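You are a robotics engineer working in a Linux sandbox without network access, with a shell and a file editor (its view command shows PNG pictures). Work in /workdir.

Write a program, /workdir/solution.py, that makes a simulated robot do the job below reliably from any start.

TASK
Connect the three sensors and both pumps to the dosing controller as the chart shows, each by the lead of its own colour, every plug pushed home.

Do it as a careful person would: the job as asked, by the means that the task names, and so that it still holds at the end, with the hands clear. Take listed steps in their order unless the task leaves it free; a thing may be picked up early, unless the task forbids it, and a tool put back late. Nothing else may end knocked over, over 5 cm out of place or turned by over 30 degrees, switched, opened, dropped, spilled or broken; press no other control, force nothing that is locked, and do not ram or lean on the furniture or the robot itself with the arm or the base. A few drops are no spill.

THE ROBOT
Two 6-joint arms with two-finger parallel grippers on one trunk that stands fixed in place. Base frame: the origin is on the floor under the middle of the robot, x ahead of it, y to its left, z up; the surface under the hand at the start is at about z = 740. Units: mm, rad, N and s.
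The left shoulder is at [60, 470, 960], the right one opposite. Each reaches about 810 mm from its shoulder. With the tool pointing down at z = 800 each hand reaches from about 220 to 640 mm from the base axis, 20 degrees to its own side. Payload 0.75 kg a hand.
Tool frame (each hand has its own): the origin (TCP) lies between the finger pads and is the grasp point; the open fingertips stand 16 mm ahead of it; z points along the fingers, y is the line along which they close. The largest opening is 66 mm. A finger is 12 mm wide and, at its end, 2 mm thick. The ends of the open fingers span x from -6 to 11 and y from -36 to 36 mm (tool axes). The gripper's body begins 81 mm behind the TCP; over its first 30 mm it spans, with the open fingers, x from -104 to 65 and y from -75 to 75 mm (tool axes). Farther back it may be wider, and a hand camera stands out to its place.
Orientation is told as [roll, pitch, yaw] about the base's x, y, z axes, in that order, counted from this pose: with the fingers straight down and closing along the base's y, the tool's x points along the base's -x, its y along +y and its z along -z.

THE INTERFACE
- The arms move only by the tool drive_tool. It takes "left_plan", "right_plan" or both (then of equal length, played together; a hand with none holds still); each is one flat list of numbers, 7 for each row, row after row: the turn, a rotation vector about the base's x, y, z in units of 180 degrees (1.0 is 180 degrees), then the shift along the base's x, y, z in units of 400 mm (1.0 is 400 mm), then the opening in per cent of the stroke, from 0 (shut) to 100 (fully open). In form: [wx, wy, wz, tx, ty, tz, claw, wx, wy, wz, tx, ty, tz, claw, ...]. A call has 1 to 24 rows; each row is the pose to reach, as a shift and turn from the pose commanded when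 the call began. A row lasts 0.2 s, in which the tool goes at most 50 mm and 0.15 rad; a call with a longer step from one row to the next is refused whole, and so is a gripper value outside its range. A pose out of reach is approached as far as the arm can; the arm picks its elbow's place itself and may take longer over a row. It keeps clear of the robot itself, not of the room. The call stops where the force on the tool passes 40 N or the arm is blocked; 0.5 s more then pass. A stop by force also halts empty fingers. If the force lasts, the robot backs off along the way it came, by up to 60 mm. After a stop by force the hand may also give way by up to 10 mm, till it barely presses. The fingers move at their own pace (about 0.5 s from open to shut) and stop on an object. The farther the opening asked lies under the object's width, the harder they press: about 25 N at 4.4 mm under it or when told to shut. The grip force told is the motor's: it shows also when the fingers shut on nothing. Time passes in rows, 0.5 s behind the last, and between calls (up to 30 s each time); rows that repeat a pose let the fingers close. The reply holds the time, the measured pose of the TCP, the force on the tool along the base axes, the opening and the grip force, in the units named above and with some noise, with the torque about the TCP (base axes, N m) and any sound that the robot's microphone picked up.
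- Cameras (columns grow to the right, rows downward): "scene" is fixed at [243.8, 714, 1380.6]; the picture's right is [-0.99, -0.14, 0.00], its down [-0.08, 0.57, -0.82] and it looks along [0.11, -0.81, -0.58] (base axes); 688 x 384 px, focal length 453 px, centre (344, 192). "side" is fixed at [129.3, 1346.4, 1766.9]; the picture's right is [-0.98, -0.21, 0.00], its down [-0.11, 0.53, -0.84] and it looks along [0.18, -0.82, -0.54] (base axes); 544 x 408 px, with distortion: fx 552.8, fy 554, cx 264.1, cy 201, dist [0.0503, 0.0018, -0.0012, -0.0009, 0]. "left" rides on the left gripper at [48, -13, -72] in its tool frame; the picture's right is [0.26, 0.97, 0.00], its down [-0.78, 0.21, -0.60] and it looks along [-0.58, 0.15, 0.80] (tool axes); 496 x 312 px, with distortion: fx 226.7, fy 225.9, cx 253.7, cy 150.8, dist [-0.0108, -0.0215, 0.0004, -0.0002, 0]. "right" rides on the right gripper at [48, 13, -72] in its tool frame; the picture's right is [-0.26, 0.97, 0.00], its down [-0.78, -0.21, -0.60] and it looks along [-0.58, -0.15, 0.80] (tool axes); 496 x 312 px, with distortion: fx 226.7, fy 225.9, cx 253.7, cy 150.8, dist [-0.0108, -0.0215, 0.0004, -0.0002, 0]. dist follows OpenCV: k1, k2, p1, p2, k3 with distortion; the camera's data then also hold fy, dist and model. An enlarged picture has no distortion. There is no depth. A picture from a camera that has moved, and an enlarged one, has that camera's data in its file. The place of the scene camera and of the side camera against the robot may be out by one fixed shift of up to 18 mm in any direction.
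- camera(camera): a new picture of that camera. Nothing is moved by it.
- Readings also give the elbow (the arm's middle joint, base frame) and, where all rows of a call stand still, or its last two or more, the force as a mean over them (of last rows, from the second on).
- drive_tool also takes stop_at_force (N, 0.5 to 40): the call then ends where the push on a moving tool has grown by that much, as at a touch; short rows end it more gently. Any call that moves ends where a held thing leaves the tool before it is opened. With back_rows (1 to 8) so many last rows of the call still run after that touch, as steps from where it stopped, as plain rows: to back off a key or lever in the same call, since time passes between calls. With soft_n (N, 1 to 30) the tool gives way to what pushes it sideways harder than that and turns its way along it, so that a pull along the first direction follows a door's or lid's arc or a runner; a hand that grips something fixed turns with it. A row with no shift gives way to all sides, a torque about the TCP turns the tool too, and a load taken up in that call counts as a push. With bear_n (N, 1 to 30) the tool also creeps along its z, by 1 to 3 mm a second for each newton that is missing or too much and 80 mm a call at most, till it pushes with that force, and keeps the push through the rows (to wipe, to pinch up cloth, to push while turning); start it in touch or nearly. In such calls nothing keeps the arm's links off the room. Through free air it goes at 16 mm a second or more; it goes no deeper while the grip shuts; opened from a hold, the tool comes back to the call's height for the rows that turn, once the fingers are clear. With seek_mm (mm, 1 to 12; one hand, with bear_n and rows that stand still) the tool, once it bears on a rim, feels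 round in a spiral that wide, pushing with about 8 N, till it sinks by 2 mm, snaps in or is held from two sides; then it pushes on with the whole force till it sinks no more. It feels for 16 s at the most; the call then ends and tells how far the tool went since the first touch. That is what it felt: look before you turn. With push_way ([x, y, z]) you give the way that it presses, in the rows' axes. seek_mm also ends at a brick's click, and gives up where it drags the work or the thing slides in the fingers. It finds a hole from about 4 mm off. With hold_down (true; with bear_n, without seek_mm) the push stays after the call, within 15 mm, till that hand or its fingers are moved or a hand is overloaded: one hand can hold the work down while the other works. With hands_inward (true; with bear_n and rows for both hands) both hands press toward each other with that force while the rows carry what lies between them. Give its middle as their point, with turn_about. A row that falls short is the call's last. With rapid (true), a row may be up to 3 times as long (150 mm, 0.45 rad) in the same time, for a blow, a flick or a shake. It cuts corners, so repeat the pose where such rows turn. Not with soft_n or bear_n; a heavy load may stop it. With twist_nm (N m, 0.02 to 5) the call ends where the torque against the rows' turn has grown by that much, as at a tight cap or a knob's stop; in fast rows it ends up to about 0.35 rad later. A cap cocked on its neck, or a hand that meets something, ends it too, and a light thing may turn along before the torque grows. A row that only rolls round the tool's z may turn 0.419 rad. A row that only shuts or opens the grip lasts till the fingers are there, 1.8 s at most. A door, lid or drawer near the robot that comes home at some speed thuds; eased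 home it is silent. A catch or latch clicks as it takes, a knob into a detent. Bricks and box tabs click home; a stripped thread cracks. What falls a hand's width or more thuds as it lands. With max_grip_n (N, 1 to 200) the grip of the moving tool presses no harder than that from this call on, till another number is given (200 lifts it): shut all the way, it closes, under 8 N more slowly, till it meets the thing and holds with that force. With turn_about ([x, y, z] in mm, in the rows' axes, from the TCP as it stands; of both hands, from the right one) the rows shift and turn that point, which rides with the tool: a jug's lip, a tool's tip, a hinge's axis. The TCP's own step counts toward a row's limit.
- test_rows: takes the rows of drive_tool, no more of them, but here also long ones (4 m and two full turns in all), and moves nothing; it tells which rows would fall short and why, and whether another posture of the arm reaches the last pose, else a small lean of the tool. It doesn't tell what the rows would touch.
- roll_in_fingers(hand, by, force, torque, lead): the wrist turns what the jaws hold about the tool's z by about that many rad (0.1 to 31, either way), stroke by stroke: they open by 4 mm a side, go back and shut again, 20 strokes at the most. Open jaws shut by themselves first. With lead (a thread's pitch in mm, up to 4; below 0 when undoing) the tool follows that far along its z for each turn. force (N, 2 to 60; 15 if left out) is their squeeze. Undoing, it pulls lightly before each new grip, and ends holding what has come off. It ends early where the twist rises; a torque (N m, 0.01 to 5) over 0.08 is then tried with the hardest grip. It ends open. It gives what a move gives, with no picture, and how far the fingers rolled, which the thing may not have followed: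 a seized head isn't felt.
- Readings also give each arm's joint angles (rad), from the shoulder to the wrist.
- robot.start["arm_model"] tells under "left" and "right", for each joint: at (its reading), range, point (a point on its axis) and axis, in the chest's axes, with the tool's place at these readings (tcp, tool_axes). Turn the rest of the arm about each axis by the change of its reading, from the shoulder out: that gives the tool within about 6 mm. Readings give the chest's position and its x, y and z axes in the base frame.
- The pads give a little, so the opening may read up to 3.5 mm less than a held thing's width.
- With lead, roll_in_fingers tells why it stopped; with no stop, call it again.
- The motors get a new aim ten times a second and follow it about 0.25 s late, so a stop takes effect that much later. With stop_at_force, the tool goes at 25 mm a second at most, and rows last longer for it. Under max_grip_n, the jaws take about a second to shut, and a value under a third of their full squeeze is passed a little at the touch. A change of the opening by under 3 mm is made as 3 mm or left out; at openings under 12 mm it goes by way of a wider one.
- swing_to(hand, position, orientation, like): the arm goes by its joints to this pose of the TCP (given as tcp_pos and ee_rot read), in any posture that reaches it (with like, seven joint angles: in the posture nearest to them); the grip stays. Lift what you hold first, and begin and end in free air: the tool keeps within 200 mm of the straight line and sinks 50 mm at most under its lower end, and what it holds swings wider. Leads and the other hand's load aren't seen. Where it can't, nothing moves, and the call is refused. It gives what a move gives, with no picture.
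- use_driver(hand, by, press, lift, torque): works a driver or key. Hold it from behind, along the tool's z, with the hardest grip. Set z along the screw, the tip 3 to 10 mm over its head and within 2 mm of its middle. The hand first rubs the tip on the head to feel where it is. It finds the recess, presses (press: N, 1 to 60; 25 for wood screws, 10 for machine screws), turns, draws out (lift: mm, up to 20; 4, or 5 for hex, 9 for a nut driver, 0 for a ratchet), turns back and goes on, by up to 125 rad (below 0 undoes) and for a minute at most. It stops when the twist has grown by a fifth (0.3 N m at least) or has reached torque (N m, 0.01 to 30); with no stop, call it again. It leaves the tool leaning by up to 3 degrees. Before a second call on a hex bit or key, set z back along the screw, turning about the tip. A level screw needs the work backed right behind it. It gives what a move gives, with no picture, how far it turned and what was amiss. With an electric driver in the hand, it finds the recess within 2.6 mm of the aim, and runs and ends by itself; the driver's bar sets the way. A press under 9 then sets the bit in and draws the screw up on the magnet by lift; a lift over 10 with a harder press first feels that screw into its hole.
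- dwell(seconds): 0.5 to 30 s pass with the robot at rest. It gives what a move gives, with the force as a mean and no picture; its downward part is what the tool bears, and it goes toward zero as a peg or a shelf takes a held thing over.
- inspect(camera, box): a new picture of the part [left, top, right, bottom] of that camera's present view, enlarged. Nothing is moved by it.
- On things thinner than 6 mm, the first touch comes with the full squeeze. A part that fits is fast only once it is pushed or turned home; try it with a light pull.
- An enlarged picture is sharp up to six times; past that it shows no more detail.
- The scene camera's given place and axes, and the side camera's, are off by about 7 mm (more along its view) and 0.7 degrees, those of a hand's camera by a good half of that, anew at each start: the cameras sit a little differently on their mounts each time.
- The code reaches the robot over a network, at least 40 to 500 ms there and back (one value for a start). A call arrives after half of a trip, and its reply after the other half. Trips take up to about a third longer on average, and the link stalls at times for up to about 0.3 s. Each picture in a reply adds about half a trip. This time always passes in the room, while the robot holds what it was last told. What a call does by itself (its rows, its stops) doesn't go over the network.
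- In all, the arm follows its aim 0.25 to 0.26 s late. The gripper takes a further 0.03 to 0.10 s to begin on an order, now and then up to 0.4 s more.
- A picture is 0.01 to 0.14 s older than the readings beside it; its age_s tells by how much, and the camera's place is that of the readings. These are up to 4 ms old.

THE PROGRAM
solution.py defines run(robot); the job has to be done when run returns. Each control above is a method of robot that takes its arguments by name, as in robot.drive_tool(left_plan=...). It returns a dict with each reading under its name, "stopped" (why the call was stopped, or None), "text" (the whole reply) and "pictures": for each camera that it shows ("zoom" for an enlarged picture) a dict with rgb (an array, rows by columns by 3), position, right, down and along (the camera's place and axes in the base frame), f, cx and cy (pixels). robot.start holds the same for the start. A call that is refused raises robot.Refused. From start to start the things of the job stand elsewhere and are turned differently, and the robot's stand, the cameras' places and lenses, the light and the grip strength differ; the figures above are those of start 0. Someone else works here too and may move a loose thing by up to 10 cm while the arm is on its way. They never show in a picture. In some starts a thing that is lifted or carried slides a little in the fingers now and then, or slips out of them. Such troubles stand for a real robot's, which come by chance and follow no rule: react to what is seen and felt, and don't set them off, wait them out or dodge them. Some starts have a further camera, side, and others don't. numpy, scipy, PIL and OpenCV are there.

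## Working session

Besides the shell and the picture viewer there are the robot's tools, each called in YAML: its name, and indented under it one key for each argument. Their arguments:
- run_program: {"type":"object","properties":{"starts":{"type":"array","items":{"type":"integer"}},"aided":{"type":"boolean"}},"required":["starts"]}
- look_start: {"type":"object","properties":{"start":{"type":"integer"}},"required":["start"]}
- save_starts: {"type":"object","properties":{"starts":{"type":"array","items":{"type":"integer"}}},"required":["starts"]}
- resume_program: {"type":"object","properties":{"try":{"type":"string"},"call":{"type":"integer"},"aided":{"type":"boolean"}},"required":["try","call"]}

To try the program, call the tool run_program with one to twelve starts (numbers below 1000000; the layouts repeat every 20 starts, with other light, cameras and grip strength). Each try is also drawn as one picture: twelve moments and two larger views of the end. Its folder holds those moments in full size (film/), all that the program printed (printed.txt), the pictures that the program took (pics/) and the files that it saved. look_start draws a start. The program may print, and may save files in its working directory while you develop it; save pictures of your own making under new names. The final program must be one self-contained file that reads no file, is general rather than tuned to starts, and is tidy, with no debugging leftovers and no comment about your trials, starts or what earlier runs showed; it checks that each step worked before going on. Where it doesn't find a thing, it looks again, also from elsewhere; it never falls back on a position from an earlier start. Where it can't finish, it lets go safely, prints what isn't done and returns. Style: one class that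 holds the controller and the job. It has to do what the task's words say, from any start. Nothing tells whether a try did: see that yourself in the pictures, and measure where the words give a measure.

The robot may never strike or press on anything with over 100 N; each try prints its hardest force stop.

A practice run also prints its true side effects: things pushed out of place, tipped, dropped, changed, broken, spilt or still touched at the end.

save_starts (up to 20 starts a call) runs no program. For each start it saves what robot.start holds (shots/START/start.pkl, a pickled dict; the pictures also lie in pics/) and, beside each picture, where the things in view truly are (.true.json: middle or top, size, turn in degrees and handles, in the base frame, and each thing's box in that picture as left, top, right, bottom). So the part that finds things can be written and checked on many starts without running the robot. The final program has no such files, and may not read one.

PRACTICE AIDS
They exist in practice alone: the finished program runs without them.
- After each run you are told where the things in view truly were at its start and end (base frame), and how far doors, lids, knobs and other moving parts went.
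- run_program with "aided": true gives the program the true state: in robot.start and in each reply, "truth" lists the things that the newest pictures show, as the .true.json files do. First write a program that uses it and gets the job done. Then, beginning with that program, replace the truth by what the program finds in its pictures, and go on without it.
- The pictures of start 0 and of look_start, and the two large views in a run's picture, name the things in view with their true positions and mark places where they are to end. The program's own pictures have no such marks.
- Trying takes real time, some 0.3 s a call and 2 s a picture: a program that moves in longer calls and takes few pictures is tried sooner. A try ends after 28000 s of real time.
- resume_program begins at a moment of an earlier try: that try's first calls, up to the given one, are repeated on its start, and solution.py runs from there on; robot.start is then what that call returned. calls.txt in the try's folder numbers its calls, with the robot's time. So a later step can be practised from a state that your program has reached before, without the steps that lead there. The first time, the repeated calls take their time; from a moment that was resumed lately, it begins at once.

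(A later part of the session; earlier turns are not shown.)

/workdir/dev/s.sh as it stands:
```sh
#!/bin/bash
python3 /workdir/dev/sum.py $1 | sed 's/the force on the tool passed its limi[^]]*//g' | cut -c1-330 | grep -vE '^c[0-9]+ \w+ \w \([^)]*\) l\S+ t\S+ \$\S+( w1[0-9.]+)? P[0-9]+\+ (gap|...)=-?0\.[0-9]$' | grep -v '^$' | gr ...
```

run_program:
  starts: [100,101,102,103,104,105,106,107,108,109,110,111]

```text
start 100: the program ran to its end; ended at 476 s after 378 calls; force stops 0; side effects: none; picture: runs/037_start100/film.png
truly, at the start (base frame, mm): blue lead middle [322.0, 122.0, 744.0]; blue plug middle [255.0, -3.0, 747.0], turned 136.0 degrees; blue plug middle [294.0, -11.0, 747.0], turned -164.0 degrees; yellow lead middle [344.0, 140.0, 745.0]; yellow plug middle [347.0, 0.0, 747.0], turned -61.0 degrees; yellow plug middle [385.0, 7.0, 747.0], turned -67.0 degrees; green lead middle [400.0, 178.0, 745.0]; green plug middle [438.0, 44.0, 747.0], turned 14.0 degrees; green plug middle [477.0, 61.0, 747.0], turned 26.0 degrees; purple lead middle [377.0, -227.0, 743.0]; purple plug middle [314.0, -103.0, 747.0], turned 117.0 degrees; purple plug middle [353.0, -94.0, 747.0], turned -50.0 degrees; red lead middle [438.0, -288.0, 744.0]; red plug middle [439.0, -151.0, 747.0], turned -129.0 degrees; red plug middle [478.0, -157.0, 747.0], turned 177.0 degrees
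truly, at the end (base frame, mm): blue lead middle [424.0, 186.0, 777.0]; blue plug middle [518.0, 100.0, 785.0], turned -101.0 degrees; blue plug middle [518.0, 325.0, 785.0], turned 85.0 degrees; yellow lead middle [420.0, 165.0, 776.0]; yellow plug middle [518.0, 55.0, 785.0], turned 90.0 degrees; yellow plug middle [518.0, 262.0, 785.0], turned 81.0 degrees; green lead middle [418.0, 150.0, 767.0]; green plug middle [518.0, 10.0, 785.0], turned 90.0 degrees; green plug middle [518.0, 199.0, 785.0], turned -131.0 degrees; purple lead middle [443.0, -175.0, 762.0]; purple plug middle [516.0, -210.0, 785.0], turned -115.0 degrees; purple plug middle [516.0, -50.0, 785.0], turned 93.0 degrees; red lead middle [400.0, -219.0, 763.0]; red plug middle [516.0, -100.0, 785.0], turned 176.0 degrees; red plug middle [516.0, -305.0, 785.0], turned 88.0 degrees
all ten plugs are home

start 101: the program ran to its end; ended at 506 s after 399 calls; force stops 2, the hardest at 40 N; side effects: none; picture: runs/037_start101/film.png
truly, at the start (base frame, mm): blue lead middle [354.0, 343.0, 743.0]; blue plug middle [305.0, 213.0, 747.0], turned -129.0 degrees; blue plug middle [344.0, 204.0, 747.0], turned -100.0 degrees; yellow lead middle [459.0, 349.0, 743.0]; yellow plug middle [392.0, 227.0, 747.0], turned -96.0 degrees; yellow plug middle [429.0, 213.0, 747.0], turned -82.0 degrees; green lead middle [561.0, 267.0, 779.0]; green plug middle [499.0, 163.0, 747.0], turned 172.0 degrees; green plug middle [532.0, 140.0, 747.0], turned 122.0 degrees; purple lead middle [350.0, -136.0, 744.0]; purple plug middle [368.0, -1.0, 747.0], turned 17.0 degrees; purple plug middle [407.0, -10.0, 747.0], turned -120.0 degrees; red lead middle [396.0, -31.0, 743.0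]; red plug middle [420.0, 105.0, 747.0], turned 69.0 degrees; red plug middle [457.0, 91.0, 747.0], turned -105.0 degrees
truly, at the end (base frame, mm): blue lead middle [443.0, 313.0, 764.0]; blue plug middle [568.0, 200.0, 785.0], turned -18.0 degrees; blue plug middle [568.0, 425.0, 785.0], turned -92.0 degrees; yellow lead middle [446.0, 257.0, 764.0]; yellow plug middle [568.0, 155.0, 785.0], turned 84.0 degrees; yellow plug middle [568.0, 362.0, 785.0], turned 102.0 degrees; green lead middle [441.0, 220.0, 761.0]; green plug middle [568.0, 110.0, 785.0], turned 90.0 degrees; green plug middle [568.0, 299.0, 785.0], turned 99.0 degrees; purple lead middle [442.0, -55.0, 760.0]; purple plug middle [566.0, 51.0, 785.0], turned -91.0 degrees; purple plug middle [566.0, -110.0, 785.0], turned 89.0 degrees; red lead middle [475.0, -114.0, 768.0]; red plug middle [565.0, -1.0, 785.0], turned -86.0 degrees; red plug middle [566.0, -205.0, 785.0], turned 126.0 degrees
all ten plugs are home

start 102: the program ran to its end; ended at 483 s after 372 calls; force stops 0; side effects: none; picture: runs/037_start102/film.png
truly, at the start (base frame, mm): blue lead middle [314.0, 190.0, 743.0]; blue plug middle [257.0, 62.0, 747.0], turned -131.0 degrees; blue plug middle [296.0, 53.0, 747.0], turned 142.0 degrees; yellow lead middle [397.0, 246.0, 743.0]; yellow plug middle [357.0, 116.0, 747.0], turned -92.0 degrees; yellow plug middle [393.0, 104.0, 747.0], turned 88.0 degrees; green lead middle [434.0, 147.0, 743.0]; green plug middle [420.0, 6.0, 747.0], turned -141.0 degrees; green plug middle [459.0, 16.0, 747.0], turned -115.0 degrees; purple lead middle [392.0, -184.0, 743.0]; purple plug middle [302.0, -80.0, 747.0], turned 0.0 degrees; purple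 plug middle [335.0, -59.0, 747.0], turned 9.0 degrees; red lead middle [506.0, -173.0, 780.0]; red plug middle [444.0, -68.0, 747.0], turned 20.0 degrees; red plug middle [481.0, -51.0, 747.0], turned 23.0 degrees
truly, at the end (base frame, mm): blue lead middle [399.0, 213.0, 758.0]; blue plug middle [518.0, 100.0, 785.0], turned -76.0 degrees; blue plug middle [518.0, 325.0, 785.0], turned -39.0 degrees; yellow lead middle [395.0, 167.0, 758.0]; yellow plug middle [518.0, 55.0, 785.0], turned 88.0 degrees; yellow plug middle [518.0, 262.0, 785.0], turned -60.0 degrees; green lead middle [415.0, 148.0, 762.0]; green plug middle [518.0, 11.0, 785.0], turned 90.0 degrees; green plug middle [518.0, 199.0, 785.0], turned -91.0 degrees; purple lead middle [391.0, -128.0, 764.0]; purple plug middle [516.0, -50.0, 785.0], turned 96.0 degrees; purple plug middle [516.0, -209.0, 785.0], turned -131.0 degrees; red lead middle [450.0, -244.0, 766.0]; red plug middle [516.0, -100.0, 785.0], turned -90.0 degrees; red plug middle [516.0, -305.0, 786.0], turned -149.0 degrees
all ten plugs are home

start 103: the program ran to its end; ended at 479 s after 383 calls; force stops 1, the hardest at 40 N; side effects: none; picture: runs/037_start103/film.png
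truly, at the start (base frame, mm): blue lead middle [390.0, 69.0, 748.0]; blue plug middle [295.0, -31.0, 747.0], turned 53.0 degrees; blue plug middle [328.0, -54.0, 747.0], turned 42.0 degrees; yellow lead middle [306.0, 219.0, 743.0]; yellow plug middle [335.0, 83.0, 747.0], turned -52.0 degrees; yellow plug middle [372.0, 96.0, 747.0], turned -163.0 degrees; green lead middle [453.0, 158.0, 743.0]; green plug middle [452.0, 19.0, 747.0], turned 104.0 degrees; green plug middle [492.0, 24.0, 747.0], turned -78.0 degrees; purple lead middle [321.0, -290.0, 743.0]; purple plug middle [294.0, -155.0, 747.0], turned -29.0 degrees; purple plug middle [334.0, -153.0, 747.0], turned -21.0 degrees; red lead middle [390.0, -191.0, 743.0]; red plug middle [426.0, -56.0, 747.0], turned 67.0 degrees; red plug middle [458.0, -80.0, 747.0], turned 24.0 degrees
truly, at the end (base frame, mm): blue lead middle [436.0, 168.0, 773.0]; blue plug middle [518.0, 50.0, 785.0], turned 89.0 degrees; blue plug middle [518.0, 275.0, 785.0], turned 60.0 degrees; yellow lead middle [391.0, 109.0, 765.0]; yellow plug middle [518.0, 5.0, 785.0], turned 88.0 degrees; yellow plug middle [518.0, 212.0, 785.0], turned 78.0 degrees; green lead middle [403.0, 95.0, 768.0]; green plug middle [517.0, -39.0, 785.0], turned 90.0 degrees; green plug middle [518.0, 149.0, 785.0], turned -94.0 degrees; purple lead middle [387.0, -182.0, 763.0]; purple plug middle [516.0, -100.0, 786.0], turned -164.0 degrees; purple plug middle [516.0, -260.0, 785.0], turned 159.0 degrees; red lead middle [395.0, -270.0, 761.0]; red plug middle [516.0, -150.0, 785.0], turned -167.0 degrees; red plug middle [516.0, -355.0, 785.0], turned -97.0 degrees
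all ten plugs are home

start 104: the program ran to its end; ended at 633 s after 395 calls; force stops 1, the hardest at 40 N; side effects: none; picture: runs/037_start104/film.png
truly, at the start (base frame, mm): blue lead middle [313.0, 72.0, 745.0]; blue plug middle [207.0, -18.0, 747.0], turned 52.0 degrees; blue plug middle [239.0, -42.0, 747.0], turned 40.0 degrees; yellow lead middle [255.0, 273.0, 743.0]; yellow plug middle [304.0, 142.0, 747.0], turned -63.0 degrees; yellow plug middle [339.0, 162.0, 747.0], turned -64.0 degrees; green lead middle [440.0, 132.0, 743.0]; green plug middle [380.0, 17.0, 747.0], turned -113.0 degrees; green plug middle [411.0, -7.0, 747.0], turned 83.0 degrees; purple lead middle [389.0, -283.0, 743.0]; purple plug middle [381.0, -145.0, 747.0], turned -16.0 degrees; purple plug middle [421.0, -149.0, 747.0], turned 23.0 degrees; red lead middle [379.0, -216.0, 743.0]; red plug middle [355.0, -83.0, 747.0], turned -175.0 degrees; red plug middle [394.0, -79.0, 747.0], turned 178.0 degrees
truly, at the end (base frame, mm): blue lead middle [403.0, 201.0, 770.0]; blue plug middle [468.0, 100.0, 785.0], turned -170.0 degrees; blue plug middle [468.0, 325.0, 785.0], turned -90.0 degrees; yellow lead middle [343.0, 158.0, 758.0]; yellow plug middle [468.0, 55.0, 785.0], turned 114.0 degrees; yellow plug middle [468.0, 262.0, 785.0], turned -124.0 degrees; green lead middle [417.0, 133.0, 762.0]; green plug middle [468.0, 10.0, 785.0], turned 86.0 degrees; green plug middle [468.0, 199.0, 785.0], turned 91.0 degrees; purple lead middle [337.0, -129.0, 762.0]; purple plug middle [466.0, -50.0, 785.0], turned 92.0 degrees; purple plug middle [466.0, -210.0, 785.0], turned -90.0 degrees; red lead middle [355.0, -207.0, 766.0];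 red plug middle [466.0, -100.0, 785.0], turned -152.0 degrees; red plug middle [466.0, -305.0, 785.0], turned -90.0 degrees
all ten plugs are home

start 105: the program ran to its end; ended at 552 s after 373 calls; force stops 0; side effects: none; picture: runs/037_start105/film.png
truly, at the start (base frame, mm): blue lead middle [298.0, 221.0, 743.0]; blue plug middle [276.0, 85.0, 747.0], turned -170.0 degrees; blue plug middle [316.0, 81.0, 747.0], turned 101.0 degrees; yellow lead middle [380.0, 314.0, 743.0]; yellow plug middle [332.0, 184.0, 747.0], turned -88.0 degrees; yellow plug middle [371.0, 175.0, 747.0], turned -73.0 degrees; green lead middle [460.0, 185.0, 743.0]; green plug middle [419.0, 56.0, 747.0], turned -134.0 degrees; green plug middle [457.0, 43.0, 747.0], turned 87.0 degrees; purple lead middle [385.0, -249.0, 743.0]; purple plug middle [339.0, -119.0, 747.0], turned -21.0 degrees; purple plug middle [379.0, -112.0, 747.0], turned 5.0 degrees; red lead middle [406.0, -141.0, 743.0]; red plug middle [367.0, -8.0, 747.0], turned 120.0 degrees; red plug middle [405.0, -21.0, 747.0], turned 20.0 degrees
truly, at the end (base frame, mm): blue lead middle [394.0, 261.0, 762.0]; blue plug middle [518.0, 150.0, 785.0], turned 34.0 degrees; blue plug middle [518.0, 375.0, 785.0], turned -92.0 degrees; yellow lead middle [392.0, 207.0, 762.0]; yellow plug middle [518.0, 105.0, 785.0], turned -70.0 degrees; yellow plug middle [518.0, 312.0, 785.0], turned 102.0 degrees; green lead middle [452.0, 215.0, 771.0]; green plug middle [518.0, 60.0, 785.0], turned 90.0 degrees; green plug middle [518.0, 250.0, 785.0], turned 94.0 degrees; purple lead middle [387.0, -83.0, 762.0]; purple plug middle [516.0, 0.0, 785.0], turned 94.0 degrees; purple plug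 middle [516.0, -160.0, 785.0], turned -69.0 degrees; red lead middle [451.0, -193.0, 765.0]; red plug middle [516.0, -50.0, 785.0], turned 89.0 degrees; red plug middle [516.0, -255.0, 785.0], turned -155.0 degrees
all ten plugs are home

start 106: the program ran to its end; ended at 644 s after 380 calls; force stops 0; side effects: none; picture: runs/037_start106/film.png
truly, at the start (base frame, mm): blue lead middle [441.0, 344.0, 743.0]; blue plug middle [412.0, 207.0, 747.0], turned -120.0 degrees; blue plug middle [452.0, 205.0, 747.0], turned -82.0 degrees; yellow lead middle [289.0, 237.0, 743.0]; yellow plug middle [318.0, 101.0, 747.0], turned -55.0 degrees; yellow plug middle [356.0, 115.0, 747.0], turned -41.0 degrees; green lead middle [469.0, 187.0, 743.0]; green plug middle [450.0, 56.0, 747.0], turned -117.0 degrees; green plug middle [489.0, 46.0, 747.0], turned 23.0 degrees; purple lead middle [268.0, -187.0, 743.0]; purple plug middle [335.0, -69.0, 747.0], turned -123.0 degrees; purple plug middle [367.0, -91.0, 747.0], turned 52.0 degrees; red lead middle [313.0, -100.0, 744.0]; red plug middle [362.0, 25.0, 747.0], turned -86.0 degrees; red plug middle [401.0, 10.0, 747.0], turned 61.0 degrees
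truly, at the end (base frame, mm): blue lead middle [408.0, 271.0, 758.0]; blue plug middle [518.0, 150.0, 785.0], turned -10.0 degrees; blue plug middle [518.0, 375.0, 785.0], turned 72.0 degrees; yellow lead middle [391.0, 211.0, 762.0]; yellow plug middle [518.0, 105.0, 785.0], turned 87.0 degrees; yellow plug middle [518.0, 312.0, 785.0], turned -4.0 degrees; green lead middle [431.0, 212.0, 761.0]; green plug middle [518.0, 60.0, 785.0], turned 91.0 degrees; green plug middle [518.0, 249.0, 785.0], turned 91.0 degrees; purple lead middle [387.0, -83.0, 761.0]; purple plug middle [515.0, -1.0, 785.0], turned 94.0 degrees; purple plug middle [516.0, -160.0, 785.0], turned -114.0 degrees; red lead middle [391.0, -151.0, 762.0]; red plug middle [516.0, -50.0, 785.0], turned 93.0 degrees; red plug middle [516.0, -255.0, 785.0], turned -135.0 degrees
all ten plugs are home

start 107: the program ran to its end; ended at 618 s after 414 calls; force stops 0; side effects: none; picture: runs/037_start107/film.png
truly, at the start (base frame, mm): blue lead middle [292.0, 282.0, 743.0]; blue plug middle [254.0, 148.0, 747.0], turned -172.0 degrees; blue plug middle [294.0, 142.0, 747.0], turned 95.0 degrees; yellow lead middle [285.0, 147.0, 747.0]; yellow plug middle [292.0, 9.0, 747.0], turned 123.0 degrees; yellow plug middle [331.0, 17.0, 747.0], turned 96.0 degrees; green lead middle [418.0, 181.0, 743.0]; green plug middle [416.0, 41.0, 747.0], turned -95.0 degrees; green plug middle [456.0, 46.0, 747.0], turned -76.0 degrees; purple lead middle [274.0, -261.0, 743.0]; purple plug middle [316.0, -130.0, 747.0], turned -58.0 degrees; purple plug middle [352.0, -148.0, 747.0], turned -50.0 degrees; red lead middle [367.0, -245.0, 743.0]; red plug middle [420.0, -118.0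, 747.0], turned -124.0 degrees; red plug middle [455.0, -139.0, 747.0], turned -131.0 degrees
truly, at the end (base frame, mm): blue lead middle [396.0, 220.0, 763.0]; blue plug middle [518.0, 100.0, 785.0], turned 143.0 degrees; blue plug middle [518.0, 325.0, 785.0], turned -91.0 degrees; yellow lead middle [390.0, 160.0, 763.0]; yellow plug middle [518.0, 55.0, 785.0], turned 90.0 degrees; yellow plug middle [518.0, 262.0, 785.0], turned 159.0 degrees; green lead middle [390.0, 107.0, 761.0]; green plug middle [518.0, 10.0, 785.0], turned 89.0 degrees; green plug middle [518.0, 199.0, 785.0], turned 94.0 degrees; purple lead middle [387.0, -129.0, 763.0]; purple plug middle [516.0, -50.0, 785.0], turned 99.0 degrees; purple plug middle [516.0, -210.0, 786.0], turned -155.0 degrees; red lead middle [391.0, -204.0, 761.0]; red plug middle [516.0, -100.0, 785.0], turned -58.0 degrees; red plug middle [516.0, -305.0, 785.0], turned -68.0 degrees
connect: the fingers missed the cord
all ten plugs are home

start 108: the program ran to its end; ended at 737 s after 480 calls; force stops 5, the hardest at 40 N; side effects: none; picture: runs/037_start108/film.png
truly, at the start (base frame, mm): blue lead middle [308.0, 136.0, 743.0]; blue plug middle [300.0, 0.0, 747.0], turned 151.0 degrees; blue plug middle [340.0, -2.0, 747.0], turned 141.0 degrees; yellow lead middle [452.0, 219.0, 745.0]; yellow plug middle [346.0, 131.0, 747.0], turned -108.0 degrees; yellow plug middle [377.0, 99.0, 747.0], turned -123.0 degrees; green lead middle [469.0, 186.0, 743.0]; green plug middle [435.0, 46.0, 747.0], turned 13.0 degrees; green plug middle [473.0, 51.0, 747.0], turned -18.0 degrees; purple lead middle [279.0, -216.0, 743.0]; purple plug middle [319.0, -85.0, 747.0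], turned -58.0 degrees; purple plug middle [355.0, -102.0, 747.0], turned -49.0 degrees; red lead middle [484.0, -205.0, 743.0]; red plug middle [445.0, -79.0, 747.0], turned 119.0 degrees; red plug middle [483.0, -66.0, 747.0], turned 96.0 degrees
truly, at the end (base frame, mm): blue lead middle [396.0, 219.0, 763.0]; blue plug middle [518.0, 100.0, 785.0], turned 90.0 degrees; blue plug middle [518.0, 325.0, 785.0], turned -115.0 degrees; yellow lead middle [392.0, 154.0, 761.0]; yellow plug middle [518.0, 55.0, 785.0], turned 87.0 degrees; yellow plug middle [518.0, 262.0, 785.0], turned -9.0 degrees; green lead middle [427.0, 99.0, 758.0]; green plug middle [518.0, 199.0, 785.0], turned -107.0 degrees; green plug middle [518.0, 10.0, 785.0], turned 89.0 degrees; purple lead middle [387.0, -131.0, 763.0]; purple plug middle [516.0, -50.0, 786.0], turned 95.0 degrees; purple plug middle [516.0, -210.0, 785.0], turned -126.0 degrees; red lead middle [460.0, -225.0, 766.0]; red plug middle [516.0, -100.0, 786.0], turned 101.0 degrees; red plug middle [515.0, -305.0, 786.0], turned -125.0 degrees
connect: the plug does not go in
all ten plugs are home

start 109: the program ran to its end; ended at 533 s after 363 calls; force stops 0; side effects: none; picture: runs/037_start109/film.png
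truly, at the start (base frame, mm): blue lead middle [338.0, 195.0, 747.0]; blue plug middle [254.0, 85.0, 747.0], turned 55.0 degrees; blue plug middle [289.0, 66.0, 747.0], turned -107.0 degrees; yellow lead middle [323.0, 278.0, 743.0]; yellow plug middle [346.0, 141.0, 747.0], turned -167.0 degrees; yellow plug middle [383.0, 152.0, 747.0], turned -49.0 degrees; green lead middle [387.0, 148.0, 743.0]; green plug middle [434.0, 15.0, 747.0], turned -161.0 degrees; green plug middle [468.0, 36.0, 747.0], turned -122.0 degrees; purple lead middle [278.0, -158.0, 743.0]; purple plug middle [325.0, -29.0, 747.0], turned -60.0 degrees; purple plug middle [360.0, -48.0, 747.0], turned -52.0 degrees; red lead middle [403.0, -252.0, 743.0]; red plug middle [446.0, -122.0, 747.0], turned -120.0 degrees; red plug middle [482.0, -140.0, 747.0], turned -127.0 degrees
truly, at the end (base frame, mm): blue lead middle [401.0, 232.0, 779.0]; blue plug middle [518.0, 100.0, 785.0], turned -81.0 degrees; blue plug middle [518.0, 325.0, 785.0], turned -84.0 degrees; yellow lead middle [393.0, 157.0, 760.0]; yellow plug middle [518.0, 55.0, 785.0], turned 89.0 degrees; yellow plug middle [518.0, 262.0, 785.0], turned -110.0 degrees; green lead middle [398.0, 130.0, 759.0]; green plug middle [518.0, 10.0, 785.0], turned 90.0 degrees; green plug middle [518.0, 199.0, 785.0], turned -88.0 degrees; purple lead middle [387.0, -131.0, 763.0]; purple plug middle [516.0, -50.0, 785.0], turned 92.0 degrees; purple plug middle [516.0, -210.0, 785.0], turned -119.0 degrees; red lead middle [391.0, -204.0, 762.0]; red plug middle [516.0, -100.0, 786.0], turned -157.0 degrees; red plug middle [516.0, -305.0, 785.0], turned 147.0 degrees
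all ten plugs are home

start 110: the program ran to its end; ended at 511 s after 377 calls; force stops 0; side effects: none; picture: runs/037_start110/film.png
truly, at the start (base frame, mm): blue lead middle [303.0, 260.0, 743.0]; blue plug middle [246.0, 132.0, 747.0], turned 100.0 degrees; blue plug middle [279.0, 123.0, 747.0], turned -104.0 degrees; yellow lead middle [318.0, 164.0, 744.0]; yellow plug middle [321.0, 21.0, 747.0], turned 134.0 degrees; yellow plug middle [361.0, 36.0, 747.0], turned -50.0 degrees; green lead middle [491.0, 244.0, 743.0]; green plug middle [434.0, 124.0, 747.0], turned -123.0 degrees; green plug middle [468.0, 104.0, 747.0], turned 84.0 degrees; purple lead middle [270.0, -246.0, 743.0]; purple plug middle [325.0, -120.0, 747.0], turned -61.0 degrees; purple plug middle [359.0, -141.0, 747.0], turned -55.0 degrees; red lead middle [500.0, -148.0, 743.0]; red plug middle [450.0, -33.0, 747.0], turned 177.0 degrees; red plug middle [482.0, -10.0, 747.0], turned 103.0 degrees
truly, at the end (base frame, mm): blue lead middle [409.0, 211.0, 761.0]; blue plug middle [518.0, 100.0, 785.0], turned 150.0 degrees; blue plug middle [518.0, 325.0, 785.0], turned -89.0 degrees; yellow lead middle [450.0, 185.0, 765.0]; yellow plug middle [518.0, 55.0, 785.0], turned 90.0 degrees; yellow plug middle [518.0, 262.0, 785.0], turned 70.0 degrees; green lead middle [458.0, 173.0, 762.0]; green plug middle [518.0, 10.0, 785.0], turned 90.0 degrees; green plug middle [518.0, 199.0, 785.0], turned 98.0 degrees; purple lead middle [387.0, -131.0, 763.0]; purple plug middle [516.0, -50.0, 785.0], turned 96.0 degrees; purple plug middle [516.0, -210.0, 785.0], turned 163.0 degrees; red lead middle [426.0, -214.0, 769.0]; red plug middle [515.0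, -101.0, 785.0], turned 96.0 degrees; red plug middle [516.0, -305.0, 785.0], turned -38.0 degrees
all ten plugs are home

start 111: the program ran to its end; ended at 581 s after 455 calls; force stops 3, the hardest at 40 N; side effects: none; picture: runs/037_start111/film.png
truly, at the start (base frame, mm): blue lead middle [277.0, 37.0, 743.0]; blue plug middle [247.0, -99.0, 747.0], turned -121.0 degrees; blue plug middle [287.0, -102.0, 747.0], turned -92.0 degrees; yellow lead middle [400.0, 38.0, 744.0]; yellow plug middle [337.0, -83.0, 747.0], turned 82.0 degrees; yellow plug middle [375.0, -96.0, 747.0], turned 44.0 degrees; green lead middle [377.0, 130.0, 743.0]; green plug middle [366.0, -9.0, 747.0], turned 95.0 degrees; green plug middle [406.0, -7.0, 747.0], turned -85.0 degrees; purple lead middle [290.0, -321.0, 743.0]; purple plug middle [249.0, -190.0, 747.0], turned -23.0 degrees; purple plug middle [288.0, -183.0, 747.0], turned -15.0 degrees; red lead middle [429.0, -363.0, 743.0]; red plug middle [400.0, -234.0, 747.0], turned 114.0 degrees; red plug middle [439.0, -224.0, 747.0], turned 92.0 degrees
truly, at the end (base frame, mm): blue lead middle [377.0, 118.0, 765.0]; blue plug middle [468.0, 0.0, 785.0], turned 88.0 degrees; blue plug middle [468.0, 225.0, 785.0], turned 56.0 degrees; yellow lead middle [389.0, 71.0, 771.0]; yellow plug middle [468.0, -45.0, 785.0], turned -87.0 degrees; yellow plug middle [468.0, 162.0, 785.0], turned 48.0 degrees; green lead middle [341.0, 8.0, 759.0]; green plug middle [468.0, -90.0, 785.0], turned 91.0 degrees; green plug middle [468.0, 99.0, 785.0], turned 154.0 degrees; purple lead middle [337.0, -231.0, 763.0]; purple plug middle [466.0, -150.0, 786.0], turned -160.0 degrees; purple plug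 middle [466.0, -310.0, 785.0], turned -96.0 degrees; red lead middle [420.0, -298.0, 758.0]; red plug middle [466.0, -200.0, 786.0], turned 158.0 degrees; red plug middle [466.0, -405.0, 785.0], turned -90.0 degrees
connect: stopped in row 5 (left hand): the force on the tool passed its limit at 40 N (the readings are from after the stop); the commanded pose is now the measured one
all ten plugs are home
```

```bash
cd /workdir && dev/s.sh 037 | cut -c1-260
```

```text
===== 037_start100
END plugged 10 setbacks {} calls 379 t 476.0 wall 1010 cpu 23
===== 037_start101
c122 rec l (422,109 h73 c0.0) l-8 t27 $4.8 P7+ gap=1.2 gap=0.9 [AGAIN c153 rec 0.9] [!40N] gap=0.3
c236 puc r (374,-2 h95 c0.0) l0 t22 $10.0 [LAY c246 puc]
c317 puc l (345,58 h73 c0.0) l-8 t22 $3.4 [!40N] P7+ gap=0.1
CHECK c376 t477.3 bld=0.0 yed=-0.0 grd=0.1 blc=-0.2 yec=0.1 grc=0.1 puc=0.2 rec=0.7 pud=None pud=-0.2 red=-0.6
END plugged 10 setbacks {} calls 400 t 506.0 wall 1065 cpu 25
===== 037_start102
c33 red r (477,-48 h115 c0.0) l-32 t22 $9.8 w15.7 P7+ gap=None
c289 pud r (333,-57 h122 c0.0) l0 t22 $0.8 P7+ gap=None
CHECK c349 t453.8 red=None red=0.1 pud=-0.2 rec=-0.5 puc=-0.5 grc=0.2 yec=-0.6 blc=-0.4 grd=-0.2 yed=-0.0 bld=0.0
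END plugged 10 setbacks {} calls 373 t 482.7 wall 956 cpu 24
===== 037_start103
c129 grc l (451,20 h-82 c0.0) l0 t27 $3.8 [!40N] P11+ gap=0.2
END plugged 10 setbacks {} calls 384 t 478.9 wall 1035 cpu 24
===== 037_start104
c191 grc l (388,34 h-115 c0.0) l8 t22 $1.8 [!40N] w18.3 P12+ gap=-0.3
c328 blc N (190,6 h-110 c0.0C) None [TUG c328 bl(190,6,746 h-110 q0.82 c0.0C*)] [tug left [258.2 101.8 755. ] to [378.2  71.8 755. ] length 120]
END plugged 10 setbacks {'blue': 0.5} calls 396 t 633.0 wall 1152 cpu 26
===== 037_start105
CHECK c350 t516.6 bld=-0.0 yed=0.1 grd=0.3 blc=-0.4 yec=-0.3 grc=-0.5 puc=-0.8 rec=None rec=-0.2 pud=-0.2 red=-0.5
END plugged 10 setbacks {} calls 374 t 551.7 wall 996 cpu 24
===== 037_start106
END plugged 10 setbacks {} calls 381 t 644.0 wall 1240 cpu 25
===== 037_start107
c322 bld l (309,130 h-87 c1.0C) l0 t22 $2.3 [TUG c324 bl(310,130,746 h-88 q0.62 c0.4C*)] [tug left [296.2 200.1 755. ] to [296.2 290.1 755. ] length 72] [XX c337 t499.8 tug: the fingers missed the cord]
c341 bld l (310,129 h-88 c0.9C) l0 t32 $1.1 [TUG c343 bl(310,129,746 h-88 q0.60 c0.2C*)] [tug left [272.8 214.8 755. ] to [272.8 304.8 755. ] length 104]
c361 bld l (311,208 h-92 c0.0) l0 t32 $1.6 P10+ gap=0.9 gap=0.1
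END plugged 10 setbacks {'blue': 1} calls 415 t 617.4 wall 1113 cpu 28
===== 037_start108
c96 grd l (478,57 h-99 c0.0) l24 t22 $5.2 w14.9 [!40N] P7- [SHED c123] [!40N] P8- [!40N] P7- [SHED c155] [!40N] P9- [!40N] P7- [SHED c188] [XX c190 t293.8 insert: the plug does not go in] [LAY c191 grd]
CHECK c459 t703.1 bld=0.0 yed=-0.2 grd=-0.0 blc=-0.3 yec=-0.4 grc=-0.3 puc=-1.0 rec=-0.8 pud=-0.2 red=-0.2
END plugged 10 setbacks {'green': 1} calls 481 t 736.9 wall 1485 cpu 30
===== 037_start109
END plugged 10 setbacks {} calls 364 t 533.2 wall 993 cpu 24
===== 037_start110
CHECK c354 t480.5 bld=0.0 yed=-0.1 grd=-0.0 blc=0.1 yec=-0.3 grc=-0.4 puc=None puc=-0.3 rec=-0.2 pud=-0.5 red=-0.1
END plugged 10 setbacks {} calls 378 t 511.1 wall 1019 cpu 25
===== 037_start111
c164 yec l (339,-81 h-101 c0.0) l8 t27 $2.8 [!40N] P8- [!40N] [XX c191 t253.9 move: stopped in row 5 (left hand): ] [LAY c192 yec]
c199 grc l (367,-7 h-85 c0.0) l0 t27 $4.0 [!40N] P10+ gap=0.4
CHECK c399 t520.3 bld=-0.1 yed=-0.2 grd=0.0 blc=-0.3 yec=-0.1 grc=0.7 [AGAIN c412 grc 0.7] w18.0 grc=0.1 puc=-0.3 rec=-0.4 pud=0.0 red=-0.3
END plugged 10 setbacks {'yellow': 1} calls 456 t 581.4 wall 1252 cpu 32
```

```bash
cd /workdir; ls; wc -l src/*.py dev/debug.py; cat dev/build.sh; python3 dev/pstat.py 027 | tail -15; python3 dev/pstat.py 037 | tail -15
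```

```text
__pycache__
dev
pics
runs
shots
solution.py
src
src_v1
src_v2
src_v3
src_v4
src_v5
start0
  574 src/a_head.py
  310 src/b_core.py
  755 src/c_job.py
  109 dev/debug.py
 1748 total
#!/bin/bash
cd /workdir; cat src/a_head.py > solution.py; printf '\n\n' >> solution.py; cat src/b_core.py src/c_job.py >> solution.py
if [ "$1" != final ]; then cat dev/debug.py >> solution.py; fi
if [ -n "$2" ]; then echo "RESUME = ('$1', $2)" >> solution.py; fi
python3 -m py_compile solution.py
('pu', 're') end corr f 0.23 corr F 0.16
('pu', 're') Fz corr f -0.23 corr F 0.04
('pu', 're') |roll| corr f -0.15 corr F -0.01
027_start20 blc25 bld17 grc21 grd21 puc13 pud17 rec21 red13 yec21 yed17
027_start207 blc21 bld29 grc21 grd13 puc17 pud17 rec21 red17 yec21 yed17
027_start216 blc21 bld17 grc17 grd17 puc21 pud25 rec21 red21 yec29 yed17
027_start218 blc29 bld13 grc17 grd17 puc21 pud17 rec29 red17 yec21 yed13
027_start234 blc17 bld17 grc21 grd17 puc25 pud17 rec25 red21 yec25 yed21
027_start238 blc21 bld17 grc17 grd17 puc17 pud17 rec21 red13 yec25 yed21
027_start267 blc13 bld17 grc25 grd17 puc17 pud17 rec17 red17 yec17 yed21
027_start276 blc13 bld21 grc13 grd25 puc21 pud21 rec21 red21 yec25 yed21
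027_start46 blc13 bld17 grc21 grd29 puc17 pud21 rec21 red25 yec21 yed17
027_start51 blc25 bld25 grc25 grd21 puc25 pud17 rec21 red21 yec21 yed17
027_start75 blc21 bld17 grc13 grd17 puc21 pud21 rec21 red17 yec17 yed21
027_start94 blc17 bld13 grc21 grd25 puc21 pud13 rec21 red17 yec21 yed21
('pu', 're') end corr f 0.23 corr F 0.2
('pu', 're') Fz corr f -0.41 corr F -0.09
('pu', 're') |roll| corr f 0.19 corr F 0.22
037_start100 blc21 bld13 grc21 grd21 puc25 pud17 rec21 red13 yec21 yed21
037_start101 blc21 bld17 grc17 grd17 puc13 pud13 rec17 red21 yec17 yed13
037_start102 blc21 bld13 grc21 grd17 puc21 pud17 rec21 red17 yec21 yed17
037_start103 blc21 bld17 grc21 grd25 puc17 pud17 rec17 red17 yec21 yed21
037_start104 blc21 bld13 grc13 grd17 puc21 pud17 rec21 red21 yec21 yed21
037_start105 blc17 bld13 grc17 grd21 puc21 pud21 rec17 red17 yec17 yed17
037_start106 blc25 bld17 grc21 grd13 puc29 pud17 rec21 red13 yec25 yed13
037_start107 blc17 bld17 grc17 grd25 puc21 pud17 rec25 red13 yec13 yed13
037_start108 blc17 bld17 grc25 grd17 puc21 pud13 rec17 red13 yec21 yed21
037_start109 blc13 bld13 grc13 grd21 puc17 pud17 rec25 red13 yec17 yed13
037_start110 blc25 bld17 grc17 grd25 puc21 pud17 rec25 red13 yec21 yed17
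037_start111 blc25 bld17 grc21 grd17 puc21 pud17 rec17 red13 yec21 yed17
```

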